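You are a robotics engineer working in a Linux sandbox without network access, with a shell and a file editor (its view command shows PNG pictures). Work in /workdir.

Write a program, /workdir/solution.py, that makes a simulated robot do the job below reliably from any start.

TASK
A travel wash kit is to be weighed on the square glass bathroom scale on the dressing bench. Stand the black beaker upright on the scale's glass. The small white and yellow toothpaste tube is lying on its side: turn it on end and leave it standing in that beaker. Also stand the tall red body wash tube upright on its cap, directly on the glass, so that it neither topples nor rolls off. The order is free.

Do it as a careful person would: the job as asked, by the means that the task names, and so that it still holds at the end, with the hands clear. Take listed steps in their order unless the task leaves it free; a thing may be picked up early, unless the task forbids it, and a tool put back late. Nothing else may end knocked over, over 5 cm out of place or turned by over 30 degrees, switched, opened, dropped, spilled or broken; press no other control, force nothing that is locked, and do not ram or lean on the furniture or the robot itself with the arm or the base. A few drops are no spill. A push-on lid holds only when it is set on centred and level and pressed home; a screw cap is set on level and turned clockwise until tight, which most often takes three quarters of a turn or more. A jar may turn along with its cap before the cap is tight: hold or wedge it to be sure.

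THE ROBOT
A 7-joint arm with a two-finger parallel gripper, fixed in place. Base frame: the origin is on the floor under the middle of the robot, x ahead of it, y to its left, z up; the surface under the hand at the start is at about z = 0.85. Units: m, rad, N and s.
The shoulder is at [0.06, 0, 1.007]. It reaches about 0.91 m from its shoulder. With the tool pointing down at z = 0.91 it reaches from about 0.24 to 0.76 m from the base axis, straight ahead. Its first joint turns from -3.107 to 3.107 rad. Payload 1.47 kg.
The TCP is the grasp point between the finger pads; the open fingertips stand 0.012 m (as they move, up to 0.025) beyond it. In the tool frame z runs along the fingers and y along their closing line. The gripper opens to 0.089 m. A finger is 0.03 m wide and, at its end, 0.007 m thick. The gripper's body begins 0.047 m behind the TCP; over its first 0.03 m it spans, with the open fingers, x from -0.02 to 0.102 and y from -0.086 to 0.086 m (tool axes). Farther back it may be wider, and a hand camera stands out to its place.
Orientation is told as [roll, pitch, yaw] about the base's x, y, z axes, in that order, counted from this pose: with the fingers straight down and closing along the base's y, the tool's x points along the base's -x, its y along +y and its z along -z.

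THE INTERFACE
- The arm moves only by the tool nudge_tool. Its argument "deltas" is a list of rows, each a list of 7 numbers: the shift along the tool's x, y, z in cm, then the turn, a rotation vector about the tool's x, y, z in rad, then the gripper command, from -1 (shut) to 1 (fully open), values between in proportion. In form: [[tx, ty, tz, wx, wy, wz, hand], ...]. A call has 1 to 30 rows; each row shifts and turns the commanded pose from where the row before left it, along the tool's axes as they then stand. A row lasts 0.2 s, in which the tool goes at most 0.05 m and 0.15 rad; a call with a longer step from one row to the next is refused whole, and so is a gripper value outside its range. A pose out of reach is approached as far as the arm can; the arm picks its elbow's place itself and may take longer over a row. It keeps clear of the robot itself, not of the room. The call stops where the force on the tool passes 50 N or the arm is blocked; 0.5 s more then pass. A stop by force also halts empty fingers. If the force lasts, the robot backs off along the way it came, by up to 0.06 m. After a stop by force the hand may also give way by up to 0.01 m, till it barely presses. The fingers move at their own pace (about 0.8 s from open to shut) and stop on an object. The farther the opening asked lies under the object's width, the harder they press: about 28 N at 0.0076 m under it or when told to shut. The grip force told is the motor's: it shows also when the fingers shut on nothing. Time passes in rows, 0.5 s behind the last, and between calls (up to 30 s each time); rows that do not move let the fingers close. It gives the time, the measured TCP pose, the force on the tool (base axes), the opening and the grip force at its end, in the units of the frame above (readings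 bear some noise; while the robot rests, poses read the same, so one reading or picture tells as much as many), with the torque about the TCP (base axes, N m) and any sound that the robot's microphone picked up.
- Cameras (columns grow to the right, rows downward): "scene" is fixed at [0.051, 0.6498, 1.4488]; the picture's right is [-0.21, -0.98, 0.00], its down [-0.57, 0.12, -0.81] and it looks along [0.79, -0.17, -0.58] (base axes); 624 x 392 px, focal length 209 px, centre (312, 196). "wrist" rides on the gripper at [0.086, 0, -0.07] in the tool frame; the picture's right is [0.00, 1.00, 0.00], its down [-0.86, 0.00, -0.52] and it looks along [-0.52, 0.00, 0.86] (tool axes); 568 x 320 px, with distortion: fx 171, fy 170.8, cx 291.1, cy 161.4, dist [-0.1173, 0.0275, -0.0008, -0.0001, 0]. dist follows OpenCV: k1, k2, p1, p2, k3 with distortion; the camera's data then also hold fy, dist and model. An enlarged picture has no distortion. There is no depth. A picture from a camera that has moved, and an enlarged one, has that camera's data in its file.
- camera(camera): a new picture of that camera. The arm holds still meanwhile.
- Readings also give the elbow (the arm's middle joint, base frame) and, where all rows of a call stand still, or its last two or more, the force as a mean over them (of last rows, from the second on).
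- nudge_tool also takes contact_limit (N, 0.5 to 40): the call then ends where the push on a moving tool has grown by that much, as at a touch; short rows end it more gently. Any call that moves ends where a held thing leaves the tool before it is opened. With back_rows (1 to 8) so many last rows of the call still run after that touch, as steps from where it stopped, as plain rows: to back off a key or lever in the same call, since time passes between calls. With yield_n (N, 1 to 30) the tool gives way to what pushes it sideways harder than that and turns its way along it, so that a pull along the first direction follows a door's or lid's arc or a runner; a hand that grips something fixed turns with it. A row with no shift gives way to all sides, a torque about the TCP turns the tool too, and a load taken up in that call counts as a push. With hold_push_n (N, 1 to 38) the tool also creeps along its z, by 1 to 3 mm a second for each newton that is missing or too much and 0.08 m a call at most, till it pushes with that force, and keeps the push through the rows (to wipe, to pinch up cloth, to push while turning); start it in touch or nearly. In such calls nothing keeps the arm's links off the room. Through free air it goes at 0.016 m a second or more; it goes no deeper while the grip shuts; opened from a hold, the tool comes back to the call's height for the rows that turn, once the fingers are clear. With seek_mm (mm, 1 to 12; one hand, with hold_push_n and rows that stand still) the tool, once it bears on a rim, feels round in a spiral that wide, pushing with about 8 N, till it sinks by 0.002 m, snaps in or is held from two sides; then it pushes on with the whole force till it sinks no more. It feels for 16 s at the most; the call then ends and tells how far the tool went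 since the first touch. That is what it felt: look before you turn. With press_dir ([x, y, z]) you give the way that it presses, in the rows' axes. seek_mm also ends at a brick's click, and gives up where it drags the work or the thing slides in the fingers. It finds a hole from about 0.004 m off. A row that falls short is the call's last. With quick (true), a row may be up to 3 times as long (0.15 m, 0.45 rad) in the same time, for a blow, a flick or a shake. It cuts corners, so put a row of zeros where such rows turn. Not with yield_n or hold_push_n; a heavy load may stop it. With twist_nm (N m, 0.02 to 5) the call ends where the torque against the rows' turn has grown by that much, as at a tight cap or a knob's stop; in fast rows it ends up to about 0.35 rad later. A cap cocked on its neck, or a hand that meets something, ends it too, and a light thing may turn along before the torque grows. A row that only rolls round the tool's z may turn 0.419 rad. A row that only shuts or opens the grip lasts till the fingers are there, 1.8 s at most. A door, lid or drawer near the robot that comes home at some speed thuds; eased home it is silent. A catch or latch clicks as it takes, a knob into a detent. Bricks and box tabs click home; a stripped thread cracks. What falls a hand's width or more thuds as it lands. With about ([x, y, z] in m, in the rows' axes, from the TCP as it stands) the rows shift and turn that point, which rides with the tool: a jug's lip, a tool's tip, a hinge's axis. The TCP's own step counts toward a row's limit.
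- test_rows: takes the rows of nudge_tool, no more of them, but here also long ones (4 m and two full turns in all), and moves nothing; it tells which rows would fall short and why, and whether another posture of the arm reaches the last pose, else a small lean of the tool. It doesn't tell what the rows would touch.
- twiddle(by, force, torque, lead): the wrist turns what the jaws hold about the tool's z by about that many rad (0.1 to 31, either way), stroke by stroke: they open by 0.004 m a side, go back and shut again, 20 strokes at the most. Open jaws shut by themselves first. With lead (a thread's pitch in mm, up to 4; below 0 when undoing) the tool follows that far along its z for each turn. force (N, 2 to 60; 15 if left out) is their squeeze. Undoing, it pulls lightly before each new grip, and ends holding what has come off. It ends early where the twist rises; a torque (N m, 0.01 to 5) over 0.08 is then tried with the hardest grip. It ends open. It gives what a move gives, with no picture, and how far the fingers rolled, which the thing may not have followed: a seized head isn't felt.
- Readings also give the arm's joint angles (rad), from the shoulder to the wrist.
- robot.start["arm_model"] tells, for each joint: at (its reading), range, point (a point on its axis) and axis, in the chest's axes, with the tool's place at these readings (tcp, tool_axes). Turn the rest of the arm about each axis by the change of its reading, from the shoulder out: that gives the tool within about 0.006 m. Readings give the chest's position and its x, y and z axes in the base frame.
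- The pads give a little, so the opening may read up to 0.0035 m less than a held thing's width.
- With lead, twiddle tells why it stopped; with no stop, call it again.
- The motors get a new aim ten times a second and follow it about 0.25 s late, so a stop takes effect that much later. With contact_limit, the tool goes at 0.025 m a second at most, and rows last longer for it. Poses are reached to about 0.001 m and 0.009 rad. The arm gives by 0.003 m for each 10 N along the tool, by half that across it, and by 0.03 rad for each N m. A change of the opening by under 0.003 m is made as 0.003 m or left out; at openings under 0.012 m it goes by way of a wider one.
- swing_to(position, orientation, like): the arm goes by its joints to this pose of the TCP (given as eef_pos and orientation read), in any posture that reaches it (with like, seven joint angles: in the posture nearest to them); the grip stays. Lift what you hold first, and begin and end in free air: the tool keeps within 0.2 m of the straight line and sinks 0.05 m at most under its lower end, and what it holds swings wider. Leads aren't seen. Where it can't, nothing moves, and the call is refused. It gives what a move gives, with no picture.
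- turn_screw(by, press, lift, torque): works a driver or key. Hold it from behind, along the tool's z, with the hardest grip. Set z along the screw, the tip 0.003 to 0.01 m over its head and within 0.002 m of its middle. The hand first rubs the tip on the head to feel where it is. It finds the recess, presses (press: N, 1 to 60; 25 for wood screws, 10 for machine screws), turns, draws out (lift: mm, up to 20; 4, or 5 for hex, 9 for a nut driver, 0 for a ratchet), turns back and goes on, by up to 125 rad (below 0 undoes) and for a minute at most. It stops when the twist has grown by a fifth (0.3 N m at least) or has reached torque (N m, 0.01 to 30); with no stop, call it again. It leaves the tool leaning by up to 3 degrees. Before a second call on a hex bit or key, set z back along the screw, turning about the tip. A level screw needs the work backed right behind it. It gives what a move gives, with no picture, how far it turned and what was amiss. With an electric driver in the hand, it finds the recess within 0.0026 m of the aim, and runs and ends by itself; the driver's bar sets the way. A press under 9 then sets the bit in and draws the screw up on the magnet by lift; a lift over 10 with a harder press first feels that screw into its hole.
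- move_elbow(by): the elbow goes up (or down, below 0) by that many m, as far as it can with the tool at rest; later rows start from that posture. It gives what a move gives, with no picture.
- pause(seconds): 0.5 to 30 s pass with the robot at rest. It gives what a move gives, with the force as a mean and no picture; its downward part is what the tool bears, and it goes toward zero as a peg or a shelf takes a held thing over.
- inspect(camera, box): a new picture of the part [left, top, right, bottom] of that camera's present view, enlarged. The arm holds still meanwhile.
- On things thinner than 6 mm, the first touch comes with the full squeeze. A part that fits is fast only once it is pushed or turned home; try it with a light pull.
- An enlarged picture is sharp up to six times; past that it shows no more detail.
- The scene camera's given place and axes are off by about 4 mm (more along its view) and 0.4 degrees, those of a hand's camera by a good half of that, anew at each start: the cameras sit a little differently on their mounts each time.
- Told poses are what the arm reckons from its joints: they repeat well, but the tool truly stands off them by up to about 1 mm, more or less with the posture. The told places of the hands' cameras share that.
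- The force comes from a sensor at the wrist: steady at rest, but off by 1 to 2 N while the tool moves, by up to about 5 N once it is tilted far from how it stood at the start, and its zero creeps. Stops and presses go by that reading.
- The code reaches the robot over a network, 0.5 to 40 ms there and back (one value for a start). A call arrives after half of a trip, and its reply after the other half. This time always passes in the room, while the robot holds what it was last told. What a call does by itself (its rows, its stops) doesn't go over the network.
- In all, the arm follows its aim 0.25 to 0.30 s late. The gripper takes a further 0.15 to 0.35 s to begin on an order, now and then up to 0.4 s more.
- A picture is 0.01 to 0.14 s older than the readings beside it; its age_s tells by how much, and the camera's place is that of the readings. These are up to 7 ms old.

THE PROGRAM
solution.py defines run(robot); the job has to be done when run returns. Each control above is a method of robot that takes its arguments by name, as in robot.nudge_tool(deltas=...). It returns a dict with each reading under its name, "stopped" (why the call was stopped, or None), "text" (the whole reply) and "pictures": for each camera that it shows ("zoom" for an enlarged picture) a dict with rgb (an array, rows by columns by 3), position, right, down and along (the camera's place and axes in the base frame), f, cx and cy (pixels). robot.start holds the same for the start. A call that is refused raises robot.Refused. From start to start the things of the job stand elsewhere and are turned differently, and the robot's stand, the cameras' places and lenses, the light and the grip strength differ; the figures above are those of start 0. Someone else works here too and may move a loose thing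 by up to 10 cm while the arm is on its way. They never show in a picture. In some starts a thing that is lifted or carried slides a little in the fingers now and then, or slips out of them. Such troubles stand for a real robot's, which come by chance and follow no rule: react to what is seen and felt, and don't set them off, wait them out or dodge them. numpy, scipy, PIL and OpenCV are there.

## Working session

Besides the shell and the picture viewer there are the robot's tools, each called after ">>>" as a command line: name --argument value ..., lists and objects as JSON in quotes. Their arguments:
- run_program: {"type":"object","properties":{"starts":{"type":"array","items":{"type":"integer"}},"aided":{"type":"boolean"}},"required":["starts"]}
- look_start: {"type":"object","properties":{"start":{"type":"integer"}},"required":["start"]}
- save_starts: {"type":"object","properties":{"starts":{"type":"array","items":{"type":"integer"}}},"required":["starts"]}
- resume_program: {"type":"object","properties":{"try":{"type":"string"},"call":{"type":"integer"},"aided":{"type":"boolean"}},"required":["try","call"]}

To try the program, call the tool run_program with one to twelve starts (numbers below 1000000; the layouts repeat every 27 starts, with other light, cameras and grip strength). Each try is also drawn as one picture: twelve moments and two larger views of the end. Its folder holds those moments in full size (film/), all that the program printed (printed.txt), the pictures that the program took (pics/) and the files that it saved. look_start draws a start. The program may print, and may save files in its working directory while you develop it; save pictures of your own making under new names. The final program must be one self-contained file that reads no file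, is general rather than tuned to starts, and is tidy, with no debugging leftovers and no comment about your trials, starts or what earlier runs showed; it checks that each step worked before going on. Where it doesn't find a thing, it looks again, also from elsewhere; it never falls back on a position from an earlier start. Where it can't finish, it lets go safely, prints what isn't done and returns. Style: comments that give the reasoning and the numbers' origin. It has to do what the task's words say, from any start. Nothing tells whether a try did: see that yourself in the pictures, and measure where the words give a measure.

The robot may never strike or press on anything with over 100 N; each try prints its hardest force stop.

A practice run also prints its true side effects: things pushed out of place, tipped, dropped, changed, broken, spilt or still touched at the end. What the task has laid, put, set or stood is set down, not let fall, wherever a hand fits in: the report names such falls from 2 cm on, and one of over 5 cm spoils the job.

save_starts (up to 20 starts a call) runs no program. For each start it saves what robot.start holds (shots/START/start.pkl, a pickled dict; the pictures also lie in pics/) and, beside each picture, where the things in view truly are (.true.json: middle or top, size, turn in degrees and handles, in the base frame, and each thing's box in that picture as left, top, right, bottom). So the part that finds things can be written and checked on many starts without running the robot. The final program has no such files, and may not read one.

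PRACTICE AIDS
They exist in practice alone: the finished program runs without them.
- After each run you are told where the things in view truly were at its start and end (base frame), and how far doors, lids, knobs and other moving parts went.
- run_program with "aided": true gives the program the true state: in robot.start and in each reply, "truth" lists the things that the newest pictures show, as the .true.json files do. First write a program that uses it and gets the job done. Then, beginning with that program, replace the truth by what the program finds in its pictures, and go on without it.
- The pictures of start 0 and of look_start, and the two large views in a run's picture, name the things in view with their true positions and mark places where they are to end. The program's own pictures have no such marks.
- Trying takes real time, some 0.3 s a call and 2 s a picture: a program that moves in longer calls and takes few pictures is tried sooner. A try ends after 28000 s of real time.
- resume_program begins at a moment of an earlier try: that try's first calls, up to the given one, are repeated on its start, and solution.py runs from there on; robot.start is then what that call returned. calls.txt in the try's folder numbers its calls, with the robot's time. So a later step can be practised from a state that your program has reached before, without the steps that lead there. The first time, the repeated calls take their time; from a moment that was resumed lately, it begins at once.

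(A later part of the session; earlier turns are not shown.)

View /workdir/v/a.png

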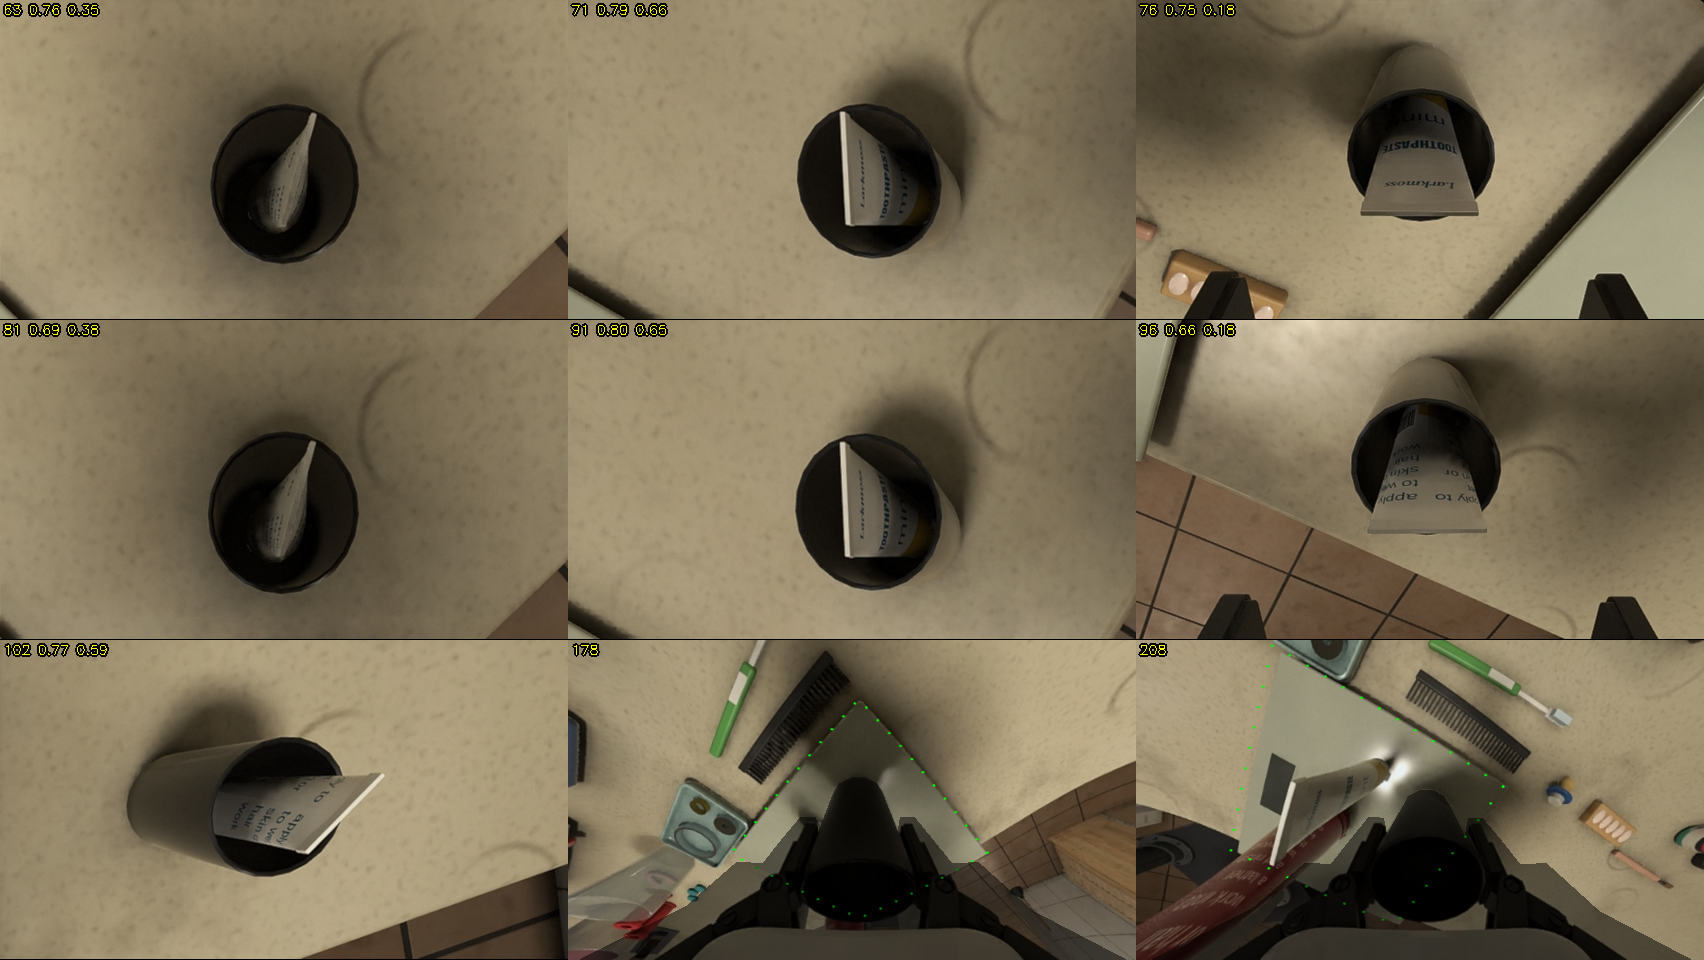

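```bash
cd /workdir && wc -l src/*.py && cat src/e_vision.py
```

```text
  244 src/a_geometry.py
  125 src/b_arm.py
  327 src/c_plan.py
   43 src/d_view.py
  443 src/e_vision.py
   98 src/f_hand.py
  203 src/g_job.py
 1483 total
def ramp(values, zero, one):
    return np.clip((values - zero) / (one - zero), 0, 1)


def hand_parts(opening):
    """Corners of convex blocks, in the tool's frame, that cover what the camera sees of the hand."""
    def slab(x, inner, outer, z):
        return [[a, b, z] for a in (-x, x) for b in (inner, outer)]

    tip, side = fingertip(opening), opening / 2 - 0.001
    finger = (slab(0.016, side, side + 0.010, tip + 0.001) + slab(0.016, side, side + 0.019, tip - 0.04),
              slab(0.018, side, side + 0.031, tip - 0.04) + slab(0.019, side, side + 0.040, tip - 0.07),
              slab(0.019, side, side + 0.040, tip - 0.07) + slab(0.025, 0.005, 0.085, -0.09))
    body = slab(0.037, -0.045, 0.045, -0.047) + slab(0.06, -0.06, 0.06, -0.09)
    return [np.array(part) * (1, y, 1) for part in finger for y in (-1, 1)] + [np.array(body)]


def outline(pixels, count):
    """Evenly spaced points round the convex hull of some pixels; the last repeats the first."""
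    hull = cv2.convexHull(pixels.astype(np.float32))[:, 0] @ (1, 1j)
    hull = np.append(hull, hull[0])
    along = np.append(0, np.cumsum(np.abs(np.diff(hull))))
    return np.interp(np.linspace(0, along[-1], count + 1), along, hull)


@dataclass
class Looks:
    """How a thing appears, by points in its own frame."""
    outlines: list  # (points, weight): an edge runs round each set's hull in the picture
    marks: dict     # colour: points that show in it; the first colour is the most telling
    swing: float    # how far its outline moves for a turn of 1 rad about the vertical, standing


def inner(kind, low, high):
    """Points inside a thing between two heights: from any side they show the thing itself."""
    return kind.points(6, np.linspace(low, high, 6)) * (0.65, 0.65, 1)


def edges_of(kind, top_weight, heights=None):
    return [(kind.points(20, heights), 72), (kind.points(20, [kind.length]), top_weight)]


def square(half, count):
    steps = np.linspace(-half, half, count)
    return np.array([[x, y, 0] for x in steps for y in steps])


LOOKS = {
    BEAKER: Looks(edges_of(BEAKER, 60), {"black": inner(BEAKER, 0.03, 0.095)}, np.inf),
    # The yellow band runs from 0.022 to about 0.052 m above the cap.
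    PASTE: Looks(edges_of(PASTE, 8),
                 {"yellow": inner(PASTE, 0.028, 0.048), "white": inner(PASTE, 0.068, 0.128)}, 0.015),
    WASH: Looks(edges_of(WASH, 30), {"red": inner(WASH, 0.015, 0.195)}, 0.025)}
# Of the toothpaste in the beaker, only the end that stands out above the rim.
PASTE_END = Looks(edges_of(PASTE, 50, [0.095, PASTE.length]), {"white": inner(PASTE, 0.10, 0.13)}, 0.015)
# The ends of the open fingers, in the tool's frame, as measured in pictures.
FINGER_END = np.array([[0.015, 0.0446, 0.009], [0.015, 0.0525, 0.009], [-0.0142, 0.0446, 0.009],
                       [-0.0142, 0.0446, -0.022], [0.015, 0.0533, -0.027]])
FINGERS = Looks([(FINGER_END, 40), (FINGER_END * (1, -1, 1), 40)],
                {"black": np.array([[0, -0.046, 0], [0, 0.046, 0]])}, np.inf)
GLASS = Looks([(square(SCALE_HALF, 7), 120)], {"glass": square(SCALE_HALF - 0.015, 7)}, 0.12)
LEAST_SEEN = 0.4    # shares are taken of at least this much of a thing, so a glimpse counts less


@dataclass
class Fit:
    pose: np.ndarray
    edges: float    # the share of the visible outline that lies on edges of the picture
    colour: float   # how well the marks show their colours, from 0 to 1
    seen: float     # the share of the outline that is in view

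    @property
    def score(self):
        return self.edges + 0.6 * self.colour


class Sight:
    """A picture turned into maps of colours and of edges, against which poses can be scored.

    Colours are taken as logarithms of channel ratios, less those of the bench (the tint). That
    removes exposure, shade and colour cast: the bench then reads 0 within about 0.02.
    """

    def __init__(self, view, tint, hiding=()):
        """The hiding parts are convex sets of points, in the tool's frame, that block the view."""
        self.view = view
        self.free = np.ones(view.rgb.shape[:2], np.uint8)
        for part in hiding:
            # Midpoints too, since the lens bends straight edges.
            pixels = view.project(apply(view.tool, ((part + part[:, None]) / 2).reshape(-1, 3)))
            cv2.fillConvexPoly(self.free, cv2.convexHull(pixels.astype(np.int32)), 0)
        smooth = cv2.GaussianBlur(view.rgb.astype(np.float32), (0, 0), 0.9)
        logs = np.log(smooth + 10)      # the 10 keeps the grain in black parts small
        bright = logs.mean(2)
        bright -= np.percentile(bright[self.free > 0] if self.free.any() else bright, 75)
        redness = logs[..., 0] - logs[..., 1] - tint[0]
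        yellowness = logs[..., 1] - logs[..., 2] - tint[1]
        # Typical readings (bright, redness, yellowness): the beaker's mouth (-2.1, 0, -0.15) and
        # wall (-1.3, 0, -0.1); the toothpaste (0.2, -0.05, -0.13) and its band (-0.3, 0.14, 0.8);
        # the body wash (-0.8, 0.2 where glossy to 0.9, -0.07); the glass (0, -0.07, -0.04).
        self.maps = {
            "bright": bright, "redness": redness, "yellowness": yellowness,
            "bench": ramp(np.hypot(redness, 0.6 * yellowness), 0.055, 0.03) * ramp(bright, -1.2, -0.8),
            "black": ramp(bright, -0.6, -1.4) * ramp(np.abs(redness + 0.03), 0.2, 0.12),
            "yellow": ramp(yellowness, 0.12, 0.4) * ramp(np.abs(redness - 0.1), 0.25, 0.15),
            "white": (ramp(yellowness, -0.04, -0.09) * ramp(bright, -1.3, -0.8)
                      * ramp(np.abs(redness + 0.05), 0.15, 0.08)),
            "red": ramp(redness, 0.04, 0.3) * ramp(yellowness, 0.2, 0.08),
            "glass": ramp(np.abs(redness + 0.075), 0.055, 0.03) * ramp(bright, -1.5, -1.0)}
        # Thin edges, each with its direction as a doubled angle: blurred, the edges of an outline
        # add up and those of print and grain cancel. A change of hue counts three times as much
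        # as one of brightness, which shadows also cause, but less where it is too dark to tell.
        layers = np.dstack([bright, redness, yellowness]).astype(np.float32)
        slopes = (cv2.Sobel(layers, -1, 1, 0) + 1j * cv2.Sobel(layers, -1, 0, 1)) / 8
        slopes[..., 1:] *= 3 * ramp(smooth.max(2), 10, 70)[..., None]
        slope = np.take_along_axis(slopes, np.abs(slopes).argmax(2)[..., None], 2)[..., 0]
        thin = cv2.Canny((5e3 * slope.real).astype(np.int16), (5e3 * slope.imag).astype(np.int16),
                         60, 60, L2gradient=True) > 0
        edges = thin * self.free * ramp(np.abs(slope), 0.012, 0.045) * np.exp(2j * np.angle(slope))
        self.edges = np.dstack([edges.real, edges.imag]).astype(np.float32)

    def pick(self, pixels):
        """Indices into the maps, and which of the pixels are in view and not behind the hand."""
        index = tuple(np.moveaxis(np.clip(np.rint(pixels), 0, self.view.size - 1).astype(int), -1, 0)[::-1])
        return index, self.view.contains(pixels, 2) & (self.free[index] > 0)

    def read(self, name, points):
        """A map's values at these points (0 where hidden), and which of them are in view."""
        index, seen = self.pick(self.view.project(points))
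        return self.maps[name][index] * seen, seen

    def colour_match(self, looks, poses):
        """A geometric mean over the colours, with a floor: one may be hidden or in deep shade."""
        match, floor = np.ones(len(poses)), 0.15
        for name, points in looks.marks.items():
            values, seen = self.read(name, apply(poses, points))
            match *= floor + values.sum(1) / np.maximum(seen.sum(1), LEAST_SEEN * len(points))
        return match ** (1 / len(looks.marks)) - floor

    def edge_match(self, looks, poses, slack):
        """The share of each outline that lies within a slack (m) of an edge, and the share seen."""
        depth = np.median((poses[:, :3, 3] - self.view.position) @ self.view.axes[2])
        blur = float(np.clip(slack * self.view.focal[0] / max(depth, 0.1), 1.2, 12))
        edges = cv2.GaussianBlur(self.edges, (0, 0), blur) * blur * np.sqrt(2 * np.pi)
        loops = [np.array([outline(pixels, count) for pixels in self.view.project(apply(poses, points))])
                 for points, count in looks.outlines]
        middles = np.hstack([(loop[:, 1:] + loop[:, :-1]) / 2 for loop in loops])
        across = -np.exp(2j * np.angle(np.hstack([np.diff(loop) for loop in loops])))
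        found = cv2.remap(edges, middles.real.astype(np.float32), middles.imag.astype(np.float32),
                          cv2.INTER_LINEAR)
        match = np.tanh(1.5 * np.maximum(found[..., 0] * across.real + found[..., 1] * across.imag, 0))
        seen = self.pick(np.stack([middles.real, middles.imag], -1))[1]
        return (match * seen).mean(1) / np.maximum(seen.mean(1), LEAST_SEEN), seen.mean(1)

    def fit(self, looks, place, guesses, units, spread, cost=None):
        """The best pose that place() makes of values near the guesses.

        Each round keeps the best values and scatters new ones round them, by a spread (m, times
        the units) that shrinks to half a millimetre; the slack of the edges shrinks with it.
        """
        random = np.random.default_rng(0)
        values = np.array(guesses, float)
        for step in np.geomspace(spread, 0.0005, 9):
            parents = values[random.integers(len(values), size=180)]
            values = np.vstack([values, parents + step * units * random.standard_normal(parents.shape)])
            poses = place(values)
            edges, seen = self.edge_match(looks, poses, max(0.6 * step, 0.001))
            colour = self.colour_match(looks, poses)
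            order = np.argsort((0 if cost is None else cost(values)) - edges - 0.6 * colour)
            values = values[order[:20]]
        return Fit(poses[order[0]], edges[order[0]], colour[order[0]], seen[order[0]])


# --------------------------------------------------------------------------------------------
# Finding things
# --------------------------------------------------------------------------------------------

def camera_error(view):
    """How far the camera sits from its told place, in the tool's frame, by the open fingers."""
    fit = Sight(view, (0, 0)).fit(FINGERS, lambda values: view.tool @ shift(values), np.zeros((1, 3)), 1, 0.003)
    return -(inverse(view.tool) @ fit.pose)[:3, 3] if fit.edges > 0.55 else np.zeros(3)


def bench_tint(sight):
    """The commonest hue of what is bright within the arm's reach: that is the bench's."""
    spots = square(0.8, 60) + BENCH_Z * Z
    bright, seen = sight.read("bright", spots)
    spots = spots[seen & (bright > min(-0.4, np.median(bright[seen])))]
    hues = np.column_stack([sight.read(name, spots)[0] for name in ("redness", "yellowness")])
    alike = np.linalg.norm(hues - hues[:, None], axis=2) < 0.025
    return hues[alike[alike.sum(1).argmax()]].mean(0)


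def find_bench(sight):
    """The bench's frame, from the long straight line where its colour begins; or None."""
    line = np.arange(-0.7, 0.7, 0.02)[:, None] * Y
    spots = square(0.9, 45) + BENCH_Z * Z
    spots = spots[sight.read("bench", spots)[0] > 0.5]

    def frames_of(angles, distances):
        angles, distances = (grid.ravel() for grid in np.meshgrid(angles, distances))
        return turn(Z, angles) @ shift(distances[:, None] * X + BENCH_Z * Z)

    def step(name, frames, offset):
        """By how much a map's values rise across the line, at each point along it."""
        (near, near_seen), (far, far_seen) = (
            sight.read(name, apply(frames, line + depth * X)) for depth in (-offset, offset))
        return (far - near) * (near_seen & far_seen)

    # Along a row of things the colour begins too, but much of the bench lies before that.
    frames = frames_of(np.arange(-120, 150, 2) * DEG, np.arange(0.15, 0.55, 0.01))
    before = (apply(inverse(frames), spots)[..., 0] < -0.02).sum(1) / max(len(spots), 1)
    lengths = sum(step("bench", frames, offset).sum(1) for offset in (0.008, 0.02, 0.04)) * 0.02 / 3
    best = np.argmax(lengths - 2 * before)
    if lengths[best] - 2 * before[best] < 0.2:
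        return None
    # Gloss can wash the colour out near the edge, so the drop in brightness tells where it runs.
    steps = np.linspace(-1, 1, 31)
    frames = frames_of(heading(frames[best, :3, 0]) + 4.5 * DEG * steps,
                       np.hypot(*frames[best, :2, 3]) + 0.045 * steps)
    return frames[sum(np.clip(step("bright", frames, offset), -0.15, 0.15).sum(1)
                      for offset in (0.003, 0.007)).argmax()]


def working_space(world, step):
    """Spots on the free front part of the bench, as far as the arm could reach."""
    depth, left = np.meshgrid(np.arange(-0.01, 0.37, step), np.arange(-0.95, 0.95, step))
    spots = apply(world.bench, np.column_stack([depth.ravel(), left.ravel(), 0 * left.ravel()]))
    return spots[np.linalg.norm(spots[:, :2] - SHOULDER[:2], axis=1) < 0.95]


def glass_poses(values):
    return shift(values * (1, 1, 0) + GLASS_Z * Z) @ turn(Z, values[:, 2])


def fit_scale(sight, guesses, spread):
    """The glass near these guesses (x, y, yaw), turned so that its x runs to the dark display."""
    fit = sight.fit(GLASS, glass_poses, guesses, np.array([1, 1, 1 / GLASS.swing]), spread)
    turned = fit.pose @ turn(Z, np.arange(4) * np.pi / 2)
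    display = square(0.8, 3) * (*DISPLAY_HALF, 0)
    at, beside = (sight.read("bright", apply(turned, display + x * X))[0].mean(1)
                  for x in (DISPLAY_AT, DISPLAY_AT - 0.04))
    return replace(fit, pose=turned[np.argmin(at - beside - 0.2 * (np.arange(4) == 0))])


def find_scale(sight, world):
    guesses = with_yaws(working_space(world, 0.015), np.arange(0, 90, 10) * DEG)
    match = sight.colour_match(GLASS, glass_poses(guesses))
    return fit_scale(sight, guesses[np.argsort(-match)[:150]], 0.012)


def fit_resting(sight, world, kind, standing, guesses, spread):
    """A standing or a lying thing near these guesses (x and y of its centre of mass, yaw)."""
    def place(values):
        if standing:
            return world.standing(values, values[:, 2])
        return world.lying(kind, values, values[:, 2])

    swing = LOOKS[kind].swing if standing else 0.4 * kind.length
    return sight.fit(LOOKS[kind], place, guesses, np.array([1, 1, 1 / swing]), spread)


def values_of(kind, thing):
    return np.array([[*apply(thing, kind.centre)[0, :2], heading(thing[:3, 0 if upright(thing) else 2])]])


def candidates(sight, world, kind):
    """Where a wide picture may show a thing, the likeliest first."""
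    looks, spots, found = LOOKS[kind], working_space(world, 0.007), []
    colour = next(iter(looks.marks))

    def trust(poses):
        # The brown floor and the robot's black stand lie beyond the bench's edge in the picture.
        rays = apply(poses, looks.marks[colour]) - sight.view.position
        behind = sight.view.position + rays * (BENCH_Z - sight.view.position[2]) / rays[..., 2:]
        return 1 - 0.6 * (world.depth(behind) < -0.01).mean(-1)

    for standing in (True, False):
        spots[:, 2] = world.ground(spots) + (kind.balance if standing else kind.section(kind.balance)[1])
        likely = spots[sight.read(colour, spots)[0] > 0.3]
        if not len(likely):
            continue
        if standing:
            guesses = with_yaws(likely, np.arange(0, 180, 180 if kind is BEAKER else 22.5) * DEG)
            poses = world.standing(guesses, guesses[:, 2])
        else:
            guesses = with_yaws(likely, np.arange(0, 360, 15) * DEG)
            poses = world.lying(kind, guesses, guesses[:, 2])
        match = sight.colour_match(looks, poses) * trust(poses)
        for _ in range(3):
            best = match.argmax()
            if match[best] < 0.25:
                break
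            near = np.flatnonzero(np.linalg.norm((guesses - guesses[best])[:, :2], axis=1) < 0.04)
            found.append(fit_resting(sight, world, kind, standing,
                                     guesses[near[np.argsort(-match[near])[:150]]], 0.006))
            match[near] = 0
    if kind in world.things:
        known = world.things[kind]
        found.append(fit_resting(sight, world, kind, upright(known), values_of(kind, known), 0.006))
    return sorted(found, key=lambda fit: -fit.score * trust(fit.pose))


def fit_paste_in(sight, beaker):
    """The toothpaste's end above a beaker's mouth; leaning, it stands up to 0.025 m off the axis."""
    def place(values):
        return beaker @ shift(values * (1, 1, 0) + BEAKER_FLOOR * Z) @ turn(Z, values[:, 2])

    guesses = with_yaws(square(0.02, 7), np.arange(0, 180, 15) * DEG)
    return sight.fit(PASTE_END, place, guesses, np.array([1, 1, 1 / PASTE_END.swing]), 0.003,
                     lambda values: 100 * np.maximum(np.hypot(*values.T[:2]) - 0.025, 0))


def fit_held(sight, kind, held):
    """A thing's pose in the fingers: it can only have slid along the pads and turned on them."""
    tool, pad = sight.view.tool, fingertip(sight.view.opening) * Z

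    def place(values):
        return tool @ shift(values[:, :3] + pad) @ turn(Y, values[:, 3]) @ shift(-pad) @ held

    def fit_with(guesses, price):
        return sight.fit(LOOKS[kind], place, guesses, units, 0.005,
                         lambda values: price * np.linalg.norm(values / units * (1, 0.2, 1, 1), axis=1))

    # Across the pads, only what is left of the camera's own error is allowed for.
    units = np.array([1, 0.2, 1, 12])
    # One picture tells the pose less well than the grasp did, and the touch at the set-down makes
    # up for a small slide. So only a thing that is plainly elsewhere gets a new pose.
    if fit_with(np.zeros((1, 4)), 80).edges > 0.42:
        return held
    slides = np.arange(0, 0.03, 0.006)[:, None] * -tool[2, :3] * (1, 0, 1)
    moved = fit_with([[*slide, angle * DEG] for slide in slides for angle in range(-45, 46, 15)], 3)
    if moved.edges < 0.65:
        return held
    result = inverse(tool) @ moved.pose
    result[1, 3] = held[1, 3]
    return result


class Eyes:
    """Takes the pictures and keeps the world up to date with them."""

    def __init__(self, hand, world):
        self.hand, self.world = hand, world
        self.tint = None
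        self.load = []      # a held thing's points in the tool's frame
        hand.camera_error = camera_error(hand.lens)

    def sight(self, view, load=True):
        return Sight(view, self.tint, hand_parts(view.opening) + (self.load if load else []))

    def close_up(self, kind, thing, margin, load=True):
        return self.sight(self.hand.look_closely(apply(thing, kind.points()), margin), load)

    def search(self, wanted):
        """Looks for these things (and "scale") from where the hand is; gives those it found."""
        world, view, found = self.world, self.hand.look(), set()
        if world.scale is None:     # only with the scale on it is the bench taken for certain
            self.tint = (0, 0)
            self.tint = bench_tint(self.sight(view))
            world.bench = find_bench(self.sight(view))
            if world.bench is None:
                return found
        sight = self.sight(view)
        if "scale" in wanted:
            fit = find_scale(sight, world)
            if fit.edges > 0.7 and fit.colour > 0.75 and fit.seen > 0.65:
                world.scale = fit.pose
                found.add("scale")
        for kind in KINDS:
            if kind in wanted and world.scale is not None:
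                thing = self.in_beaker(sight) if kind is PASTE else None
                if thing is None:
                    thing = self.find(sight, kind)
                if thing is not None:
                    world.things[kind] = thing
                    found.add(kind)
        return found

    def find(self, sight, kind):
        """A thing's pose, if a close-up bears out one of the wide picture's candidates."""
        # In a wide picture, clutter reaches an edge share of 0.6 and the real things 0.6 to 0.9.
        likely = [fit for fit in candidates(sight, self.world, kind) if fit.edges > 0.45 and fit.colour > 0.3]
        for _ in range(3):
            if not likely:
                break
            close = self.close_up(kind, likely[0].pose, 0.025)
            inside = [close.view.contains(close.view.project(apply(fit.pose, kind.middle)))[0] for fit in likely]
            fits = [self.refit(close, kind, fit.pose) for fit, there in zip(likely, inside) if there]
            likely = [fit for fit, there in zip(likely[1:], inside[1:]) if not there]
            best = max(fits, key=lambda fit: fit.score, default=None)
            if best is not None and best.edges > 0.5 and best.score > 1 and best.seen > 0.63:
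                # Seen at a slant, a standing thing can look like a lying one farther away. To reach
                # for that would knock it over, so lying counts only where it fits clearly better.
                rival = max((fit.score for fit in fits if upright(fit.pose)), default=0)
                return best.pose if upright(best.pose) or rival < best.score - 0.15 else None
        return None

    def in_beaker(self, sight):
        """The toothpaste's pose if it is seen standing in the beaker."""
        beaker = self.world.things.get(BEAKER)
        if beaker is None or not upright(beaker) or not sight.read("bright", apply(beaker, 2 * BEAKER.middle))[1]:
            return None
        close = self.close_up(PASTE, beaker, 0.03)
        # An empty beaker gives 0.5 at the most for both, a filled one 0.7 or more.
        fit = fit_paste_in(close, beaker)
        return fit.pose if fit.edges > 0.6 and fit.colour > 0.55 else None

    def refit(self, sight, kind, thing):
        """The better of a narrow and a wide fit: the wide one can stray onto a tube's print."""
        return max((fit_resting(sight, self.world, kind, upright(thing), values_of(kind, thing), spread)
                    for spread in (0.002, 0.007)), key=lambda fit: fit.score)

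    def recheck(self, kind):
        """A thing's pose from a new close-up, or None if it isn't about where it was."""
        thing = self.world.things[kind]
        fit = self.refit(self.close_up(kind, thing, 0.02), kind, thing)
        # The hand's shadow dulls colours, and a rim seen edge-on shows few edges, so less proof
        # will do where the thing was expected.
        edges, score = (0.37, 0.8) if is_near(kind, fit.pose, thing, 0.01) else (0.5, 1)
        return fit.pose if fit.edges > edges and fit.score > score else None

    def scale_unmoved(self):
        """Whether the glass is still in its place, as far as the hand and its load let it be seen."""
        sight, scale = self.sight(self.hand.look()), self.world.scale[None]
        (edges,), (seen,) = sight.edge_match(GLASS, scale, 0.005)
        return sight.colour_match(GLASS, scale)[0] > 0.7 and (seen < LEAST_SEEN or edges > 0.4)

    def beaker_unmoved(self):
        """The same for the beaker, of whose outline as little as a fifth may be in view."""
        beaker = self.world.things[BEAKER]
        sight = self.close_up(BEAKER, beaker, 0.02)
        (edges,), (seen,) = sight.edge_match(LOOKS[BEAKER], beaker[None], 0.004)
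        # In its place, 0.8 or more of that part lies on edges; 0.02 m away, about half.
        return seen < 0.1 or edges * max(seen, LEAST_SEEN) / seen > 0.7

    def in_hand(self, kind, held):
        """A held thing's pose in the tool's frame, given where it was."""
        held = fit_held(self.close_up(kind, self.hand.tool @ held, 0.025, load=False), kind, held)
        self.load = [apply(held, kind.points())]
        return held
```

```bash
cd /workdir && cat src/g_job.py && cat dev/build.py
```

```text
# --------------------------------------------------------------------------------------------
# The job
# --------------------------------------------------------------------------------------------

SETBACKS = 12       # for each thing, before it is given up
TOUCH = 4.0         # N; the force reading wanders by up to 2 N while the tool moves


def lookout(direction, reach=0.45, height=1.27):
    """A posture from which the camera sees the working space over some 90 degrees."""
    direction = min(direction, 1.5)     # farther round, the elbow would come close to the mast
    position = SHOULDER * (1, 1, 0) + reach * level(direction) + height * Z
    tool = shift(position) @ turn(Z, direction + np.pi) @ turn(Y, 15 * DEG) @ TOOL_DOWN
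    return solve(tool[None])[0][0]


class Job:
    def __init__(self, robot):
        self.hand = Hand(robot)
        self.world = World()
        self.eyes = Eyes(self.hand, self.world)
        self.setbacks = dict.fromkeys(KINDS, 0)
        self.trail = []     # the tool's poses since it took hold of a thing

    def travel(self, joints):
        for stop in plan_travel(self.world, self.hand.joints, joints, self.hand.opening)[1:]:
            self.hand.swing(stop)

    def glide(self, target, pace):
        stopped = self.hand.glide([target], pace)
        if stopped:
            raise Setback(f"the hand was stopped: {stopped}")

    # ---- looking ----

    def lookouts(self):
        """Postures to look from, the most useful first; it goes by what has been seen meanwhile."""
        world = self.world
        for direction in (0.4, 1.0, -0.2, 1.5, -0.8):
            if world.scale is None:
                yield lookout(direction)
        if world.scale is None:
            return
        # Along the bench from the scale. After a setback it begins elsewhere, for another view.
        offsets = np.roll([0, 0.25, -0.25, 0.5, -0.5], -(sum(self.setbacks.values()) % 3))
        for reach, height in ((0.45, 1.27), (0.36, 1.36)):
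            for offset in offsets:
                yield lookout(azimuth(world.scale[:3, 3] + offset * world.bench[:3, 1]), reach, height)

    def survey(self):
        """Looks from one place after another until the scale and the three things are found."""
        self.hand.set_opening(FULL_OPENING)
        missing = {"scale", *KINDS}
        for joints in self.lookouts():
            try:
                self.travel(joints)
            except Setback as setback:
                print(f"Passing over a lookout: {setback}.")
                continue
            missing -= self.eyes.search(missing)
            if not missing:
                break
        for kind in missing:
            self.world.things.pop(kind, None)

    def is_done(self, kind):
        if kind is PASTE:
            return self.is_done(BEAKER) and self.world.beaker_is_filled()
        return self.world.stands_on_glass(kind)

    # ---- moving one thing ----

    def close_in(self, kind):
        """Brings the open fingers round a thing, following it if it has been moved."""
        for _ in range(3):
            plan = plan_move(self.world, kind)
            self.hand.set_opening(plan.grasp.gap)
            self.travel(plan.start)
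            thing = self.eyes.recheck(kind)
            if thing is not None:
                near = is_near(kind, thing, self.world.things[kind], 0.015)
                self.world.things[kind] = thing
                if not near:
                    continue
                tool = thing @ plan.grasp.tool
                self.glide(tool @ shift(-STAND_OFF * Z), GENTLE)
                stopped = self.hand.glide([tool], CAREFUL, contact_limit=TOUCH + 2)
                between = None if stopped else self.eyes.recheck(kind)
                if between is not None and is_near(kind, between, thing, 0.01):
                    return plan
                self.world.failed.append(tool)
                self.glide(tool @ shift(-STAND_OFF * Z), GENTLE)
            else:
                self.world.failed.append(self.world.things[kind] @ plan.grasp.tool)
            print(f"The {kind.name} is not as expected; looking again.")
            if not self.eyes.search({kind}):
                break
        raise Setback(f"could not get the fingers round the {kind.name}")

    def carry(self, kind, path, pace, **limits):
        """Moves with a thing held; tells whether it touched, where a contact limit is given."""
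        stopped = self.hand.glide(path, pace, **limits)
        reached = np.argmin([apart(tool, self.hand.tool)[0] for tool in path]) if stopped else len(path)
        self.trail += list(path[:reached])
        if "left the tool" in (stopped or "") or not self.hand.is_holding:
            self.hand.rows(np.zeros((4, 6)))    # in 0.8 s the fingers shut on whatever is left
            raise Setback(f"the {kind.name} has slipped in the fingers")
        if stopped and not limits:
            raise Setback(f"the hand was stopped with the {kind.name}: {stopped}")
        return bool(stopped)

    def bring(self, kind, plan, lift):
        """Takes a gripped thing to one of its goals until it rests there; gives that goal."""
        grasp, goals, world = plan.grasp, plan.goals, self.world
        self.carry(kind, [shift(lift * Z) @ self.hand.tool], CAREFUL)
        held = self.eyes.in_hand(kind, inverse(grasp.tool))
        option = plan_set_down(world, kind, grasp, held, self.hand.joints, goals, tries=12)
        if option is None:
            raise Setback(f"no clear way on with the {kind.name}")
        _, path, goal = option
        self.carry(kind, path[1:], GENTLE)
        held = self.eyes.in_hand(kind, held)
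        unmoved = self.eyes.beaker_unmoved if kind is PASTE else self.eyes.scale_unmoved
        if goals.final and not unmoved():
            raise Setback(f"the place for the {kind.name} is not as it was")
        tool = setting_tools(kind, grasp, held, goal, goals.rim)
        self.carry(kind, [shift(goals.hover * Z) @ tool], CAREFUL)
        # Down until it touches: 0.02 m beyond where it should, unless the fingertips are then
        # as low as they may go.
        beyond = np.clip(fingertip_room(kind, grasp, held, goal, goals.rim), 0, 0.02)
        touched = (self.carry(kind, [shift(0.007 * Z) @ tool], CAREFUL, contact_limit=TOUCH)
                   or self.carry(kind, [shift(-beyond * Z) @ tool], CREEP, contact_limit=TOUCH))
        if self.hand.tool[2, 3] > tool[2, 3] + 0.03 or (beyond == 0.02 and not touched):
            raise Setback(f"the {kind.name} did not come to rest where it should")
        return goal

    def put_back(self):
        """Takes a held thing back the way it came and lowers it until it rests."""
        grip, *way = self.trail
        if way and not self.hand.glide(way[::-1], GENTLE) and self.hand.is_holding:
            self.hand.glide([grip], CAREFUL, contact_limit=TOUCH)
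        elif way and self.hand.is_holding:
            self.hand.glide([shift(-0.2 * Z) @ self.hand.tool], CAREFUL, contact_limit=TOUCH)

    def move(self, kind):
        plan = self.close_in(kind)
        lift = lift_of(self.world, kind)
        thing = self.world.things.pop(kind)
        self.trail = [self.hand.tool]
        try:
            self.hand.set_opening(SHUT)
            if not self.hand.is_holding:
                raise Setback(f"the fingers shut beside the {kind.name}")
            thing = self.bring(kind, plan, lift)
        except Setback:
            if self.hand.is_holding or len(self.trail) == 1:    # not a slip on the way
                self.world.failed.append(self.trail[0])
            if self.hand.is_holding:
                self.put_back()
            raise
        finally:
            # Empty fingers may have shut inside the beaker's mouth: they rise before they open.
            if kind is BEAKER and not self.hand.is_holding:
                self.hand.glide([shift(0.05 * Z) @ self.hand.tool], GENTLE)
            self.hand.set_opening(plan.grasp.gap)
            self.hand.glide([leaving(self.hand.tool)], GENTLE)
            self.world.things[kind], self.eyes.load = thing, []

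    # ---- the whole ----

    def next_kind(self):
        """The first thing still to do; after three setbacks the others get their turn before it."""
        ready = [kind for kind in KINDS if kind in self.world.things and not self.is_done(kind)
                 and self.setbacks[kind] < SETBACKS]
        if not self.is_done(BEAKER):
            # The toothpaste waits for the beaker; if it is in there already, it comes out first.
            waiting = BEAKER if self.world.beaker_is_filled() else PASTE
            ready = [kind for kind in ready if kind is not waiting]
        return min(ready, key=lambda kind: self.setbacks[kind] // 3, default=None)

    def run(self):
        self.survey()
        for _ in range(len(KINDS) * SETBACKS):
            kind = self.next_kind()
            if kind is None:
                break
            try:
                self.move(kind)
            except Setback as setback:
                print(f"Setback: {setback}.")
                self.setbacks[kind] += 1
            self.survey()
        for kind in KINDS:
            place = "in the beaker on the scale" if kind is PASTE else "on the scale's glass"
            if self.is_done(kind):
                print(f"Done: the {kind.name} stands {place}.")
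            else:
                reason = "" if kind in self.world.things else "; it was not found"
                print(f"NOT done: the {kind.name} does not stand {place}{reason}.")


def run(robot):
    Job(robot).run()
import sys,os
os.chdir('/workdir')
mode=sys.argv[1]
rd=lambda p:open(p).read()
parts=[rd(f'src/{n}.py') for n in['a_geometry','b_arm','c_plan','d_view','e_vision','f_hand','g_job']]
if mode!='final': parts.append(rd('dev/logger.py'))
if mode not in('dev','final'): parts.append(rd(f'dev/{mode}.py'))
open('solution.py','w').write(''.join(parts))
compile(''.join(parts),'solution.py','exec')
```

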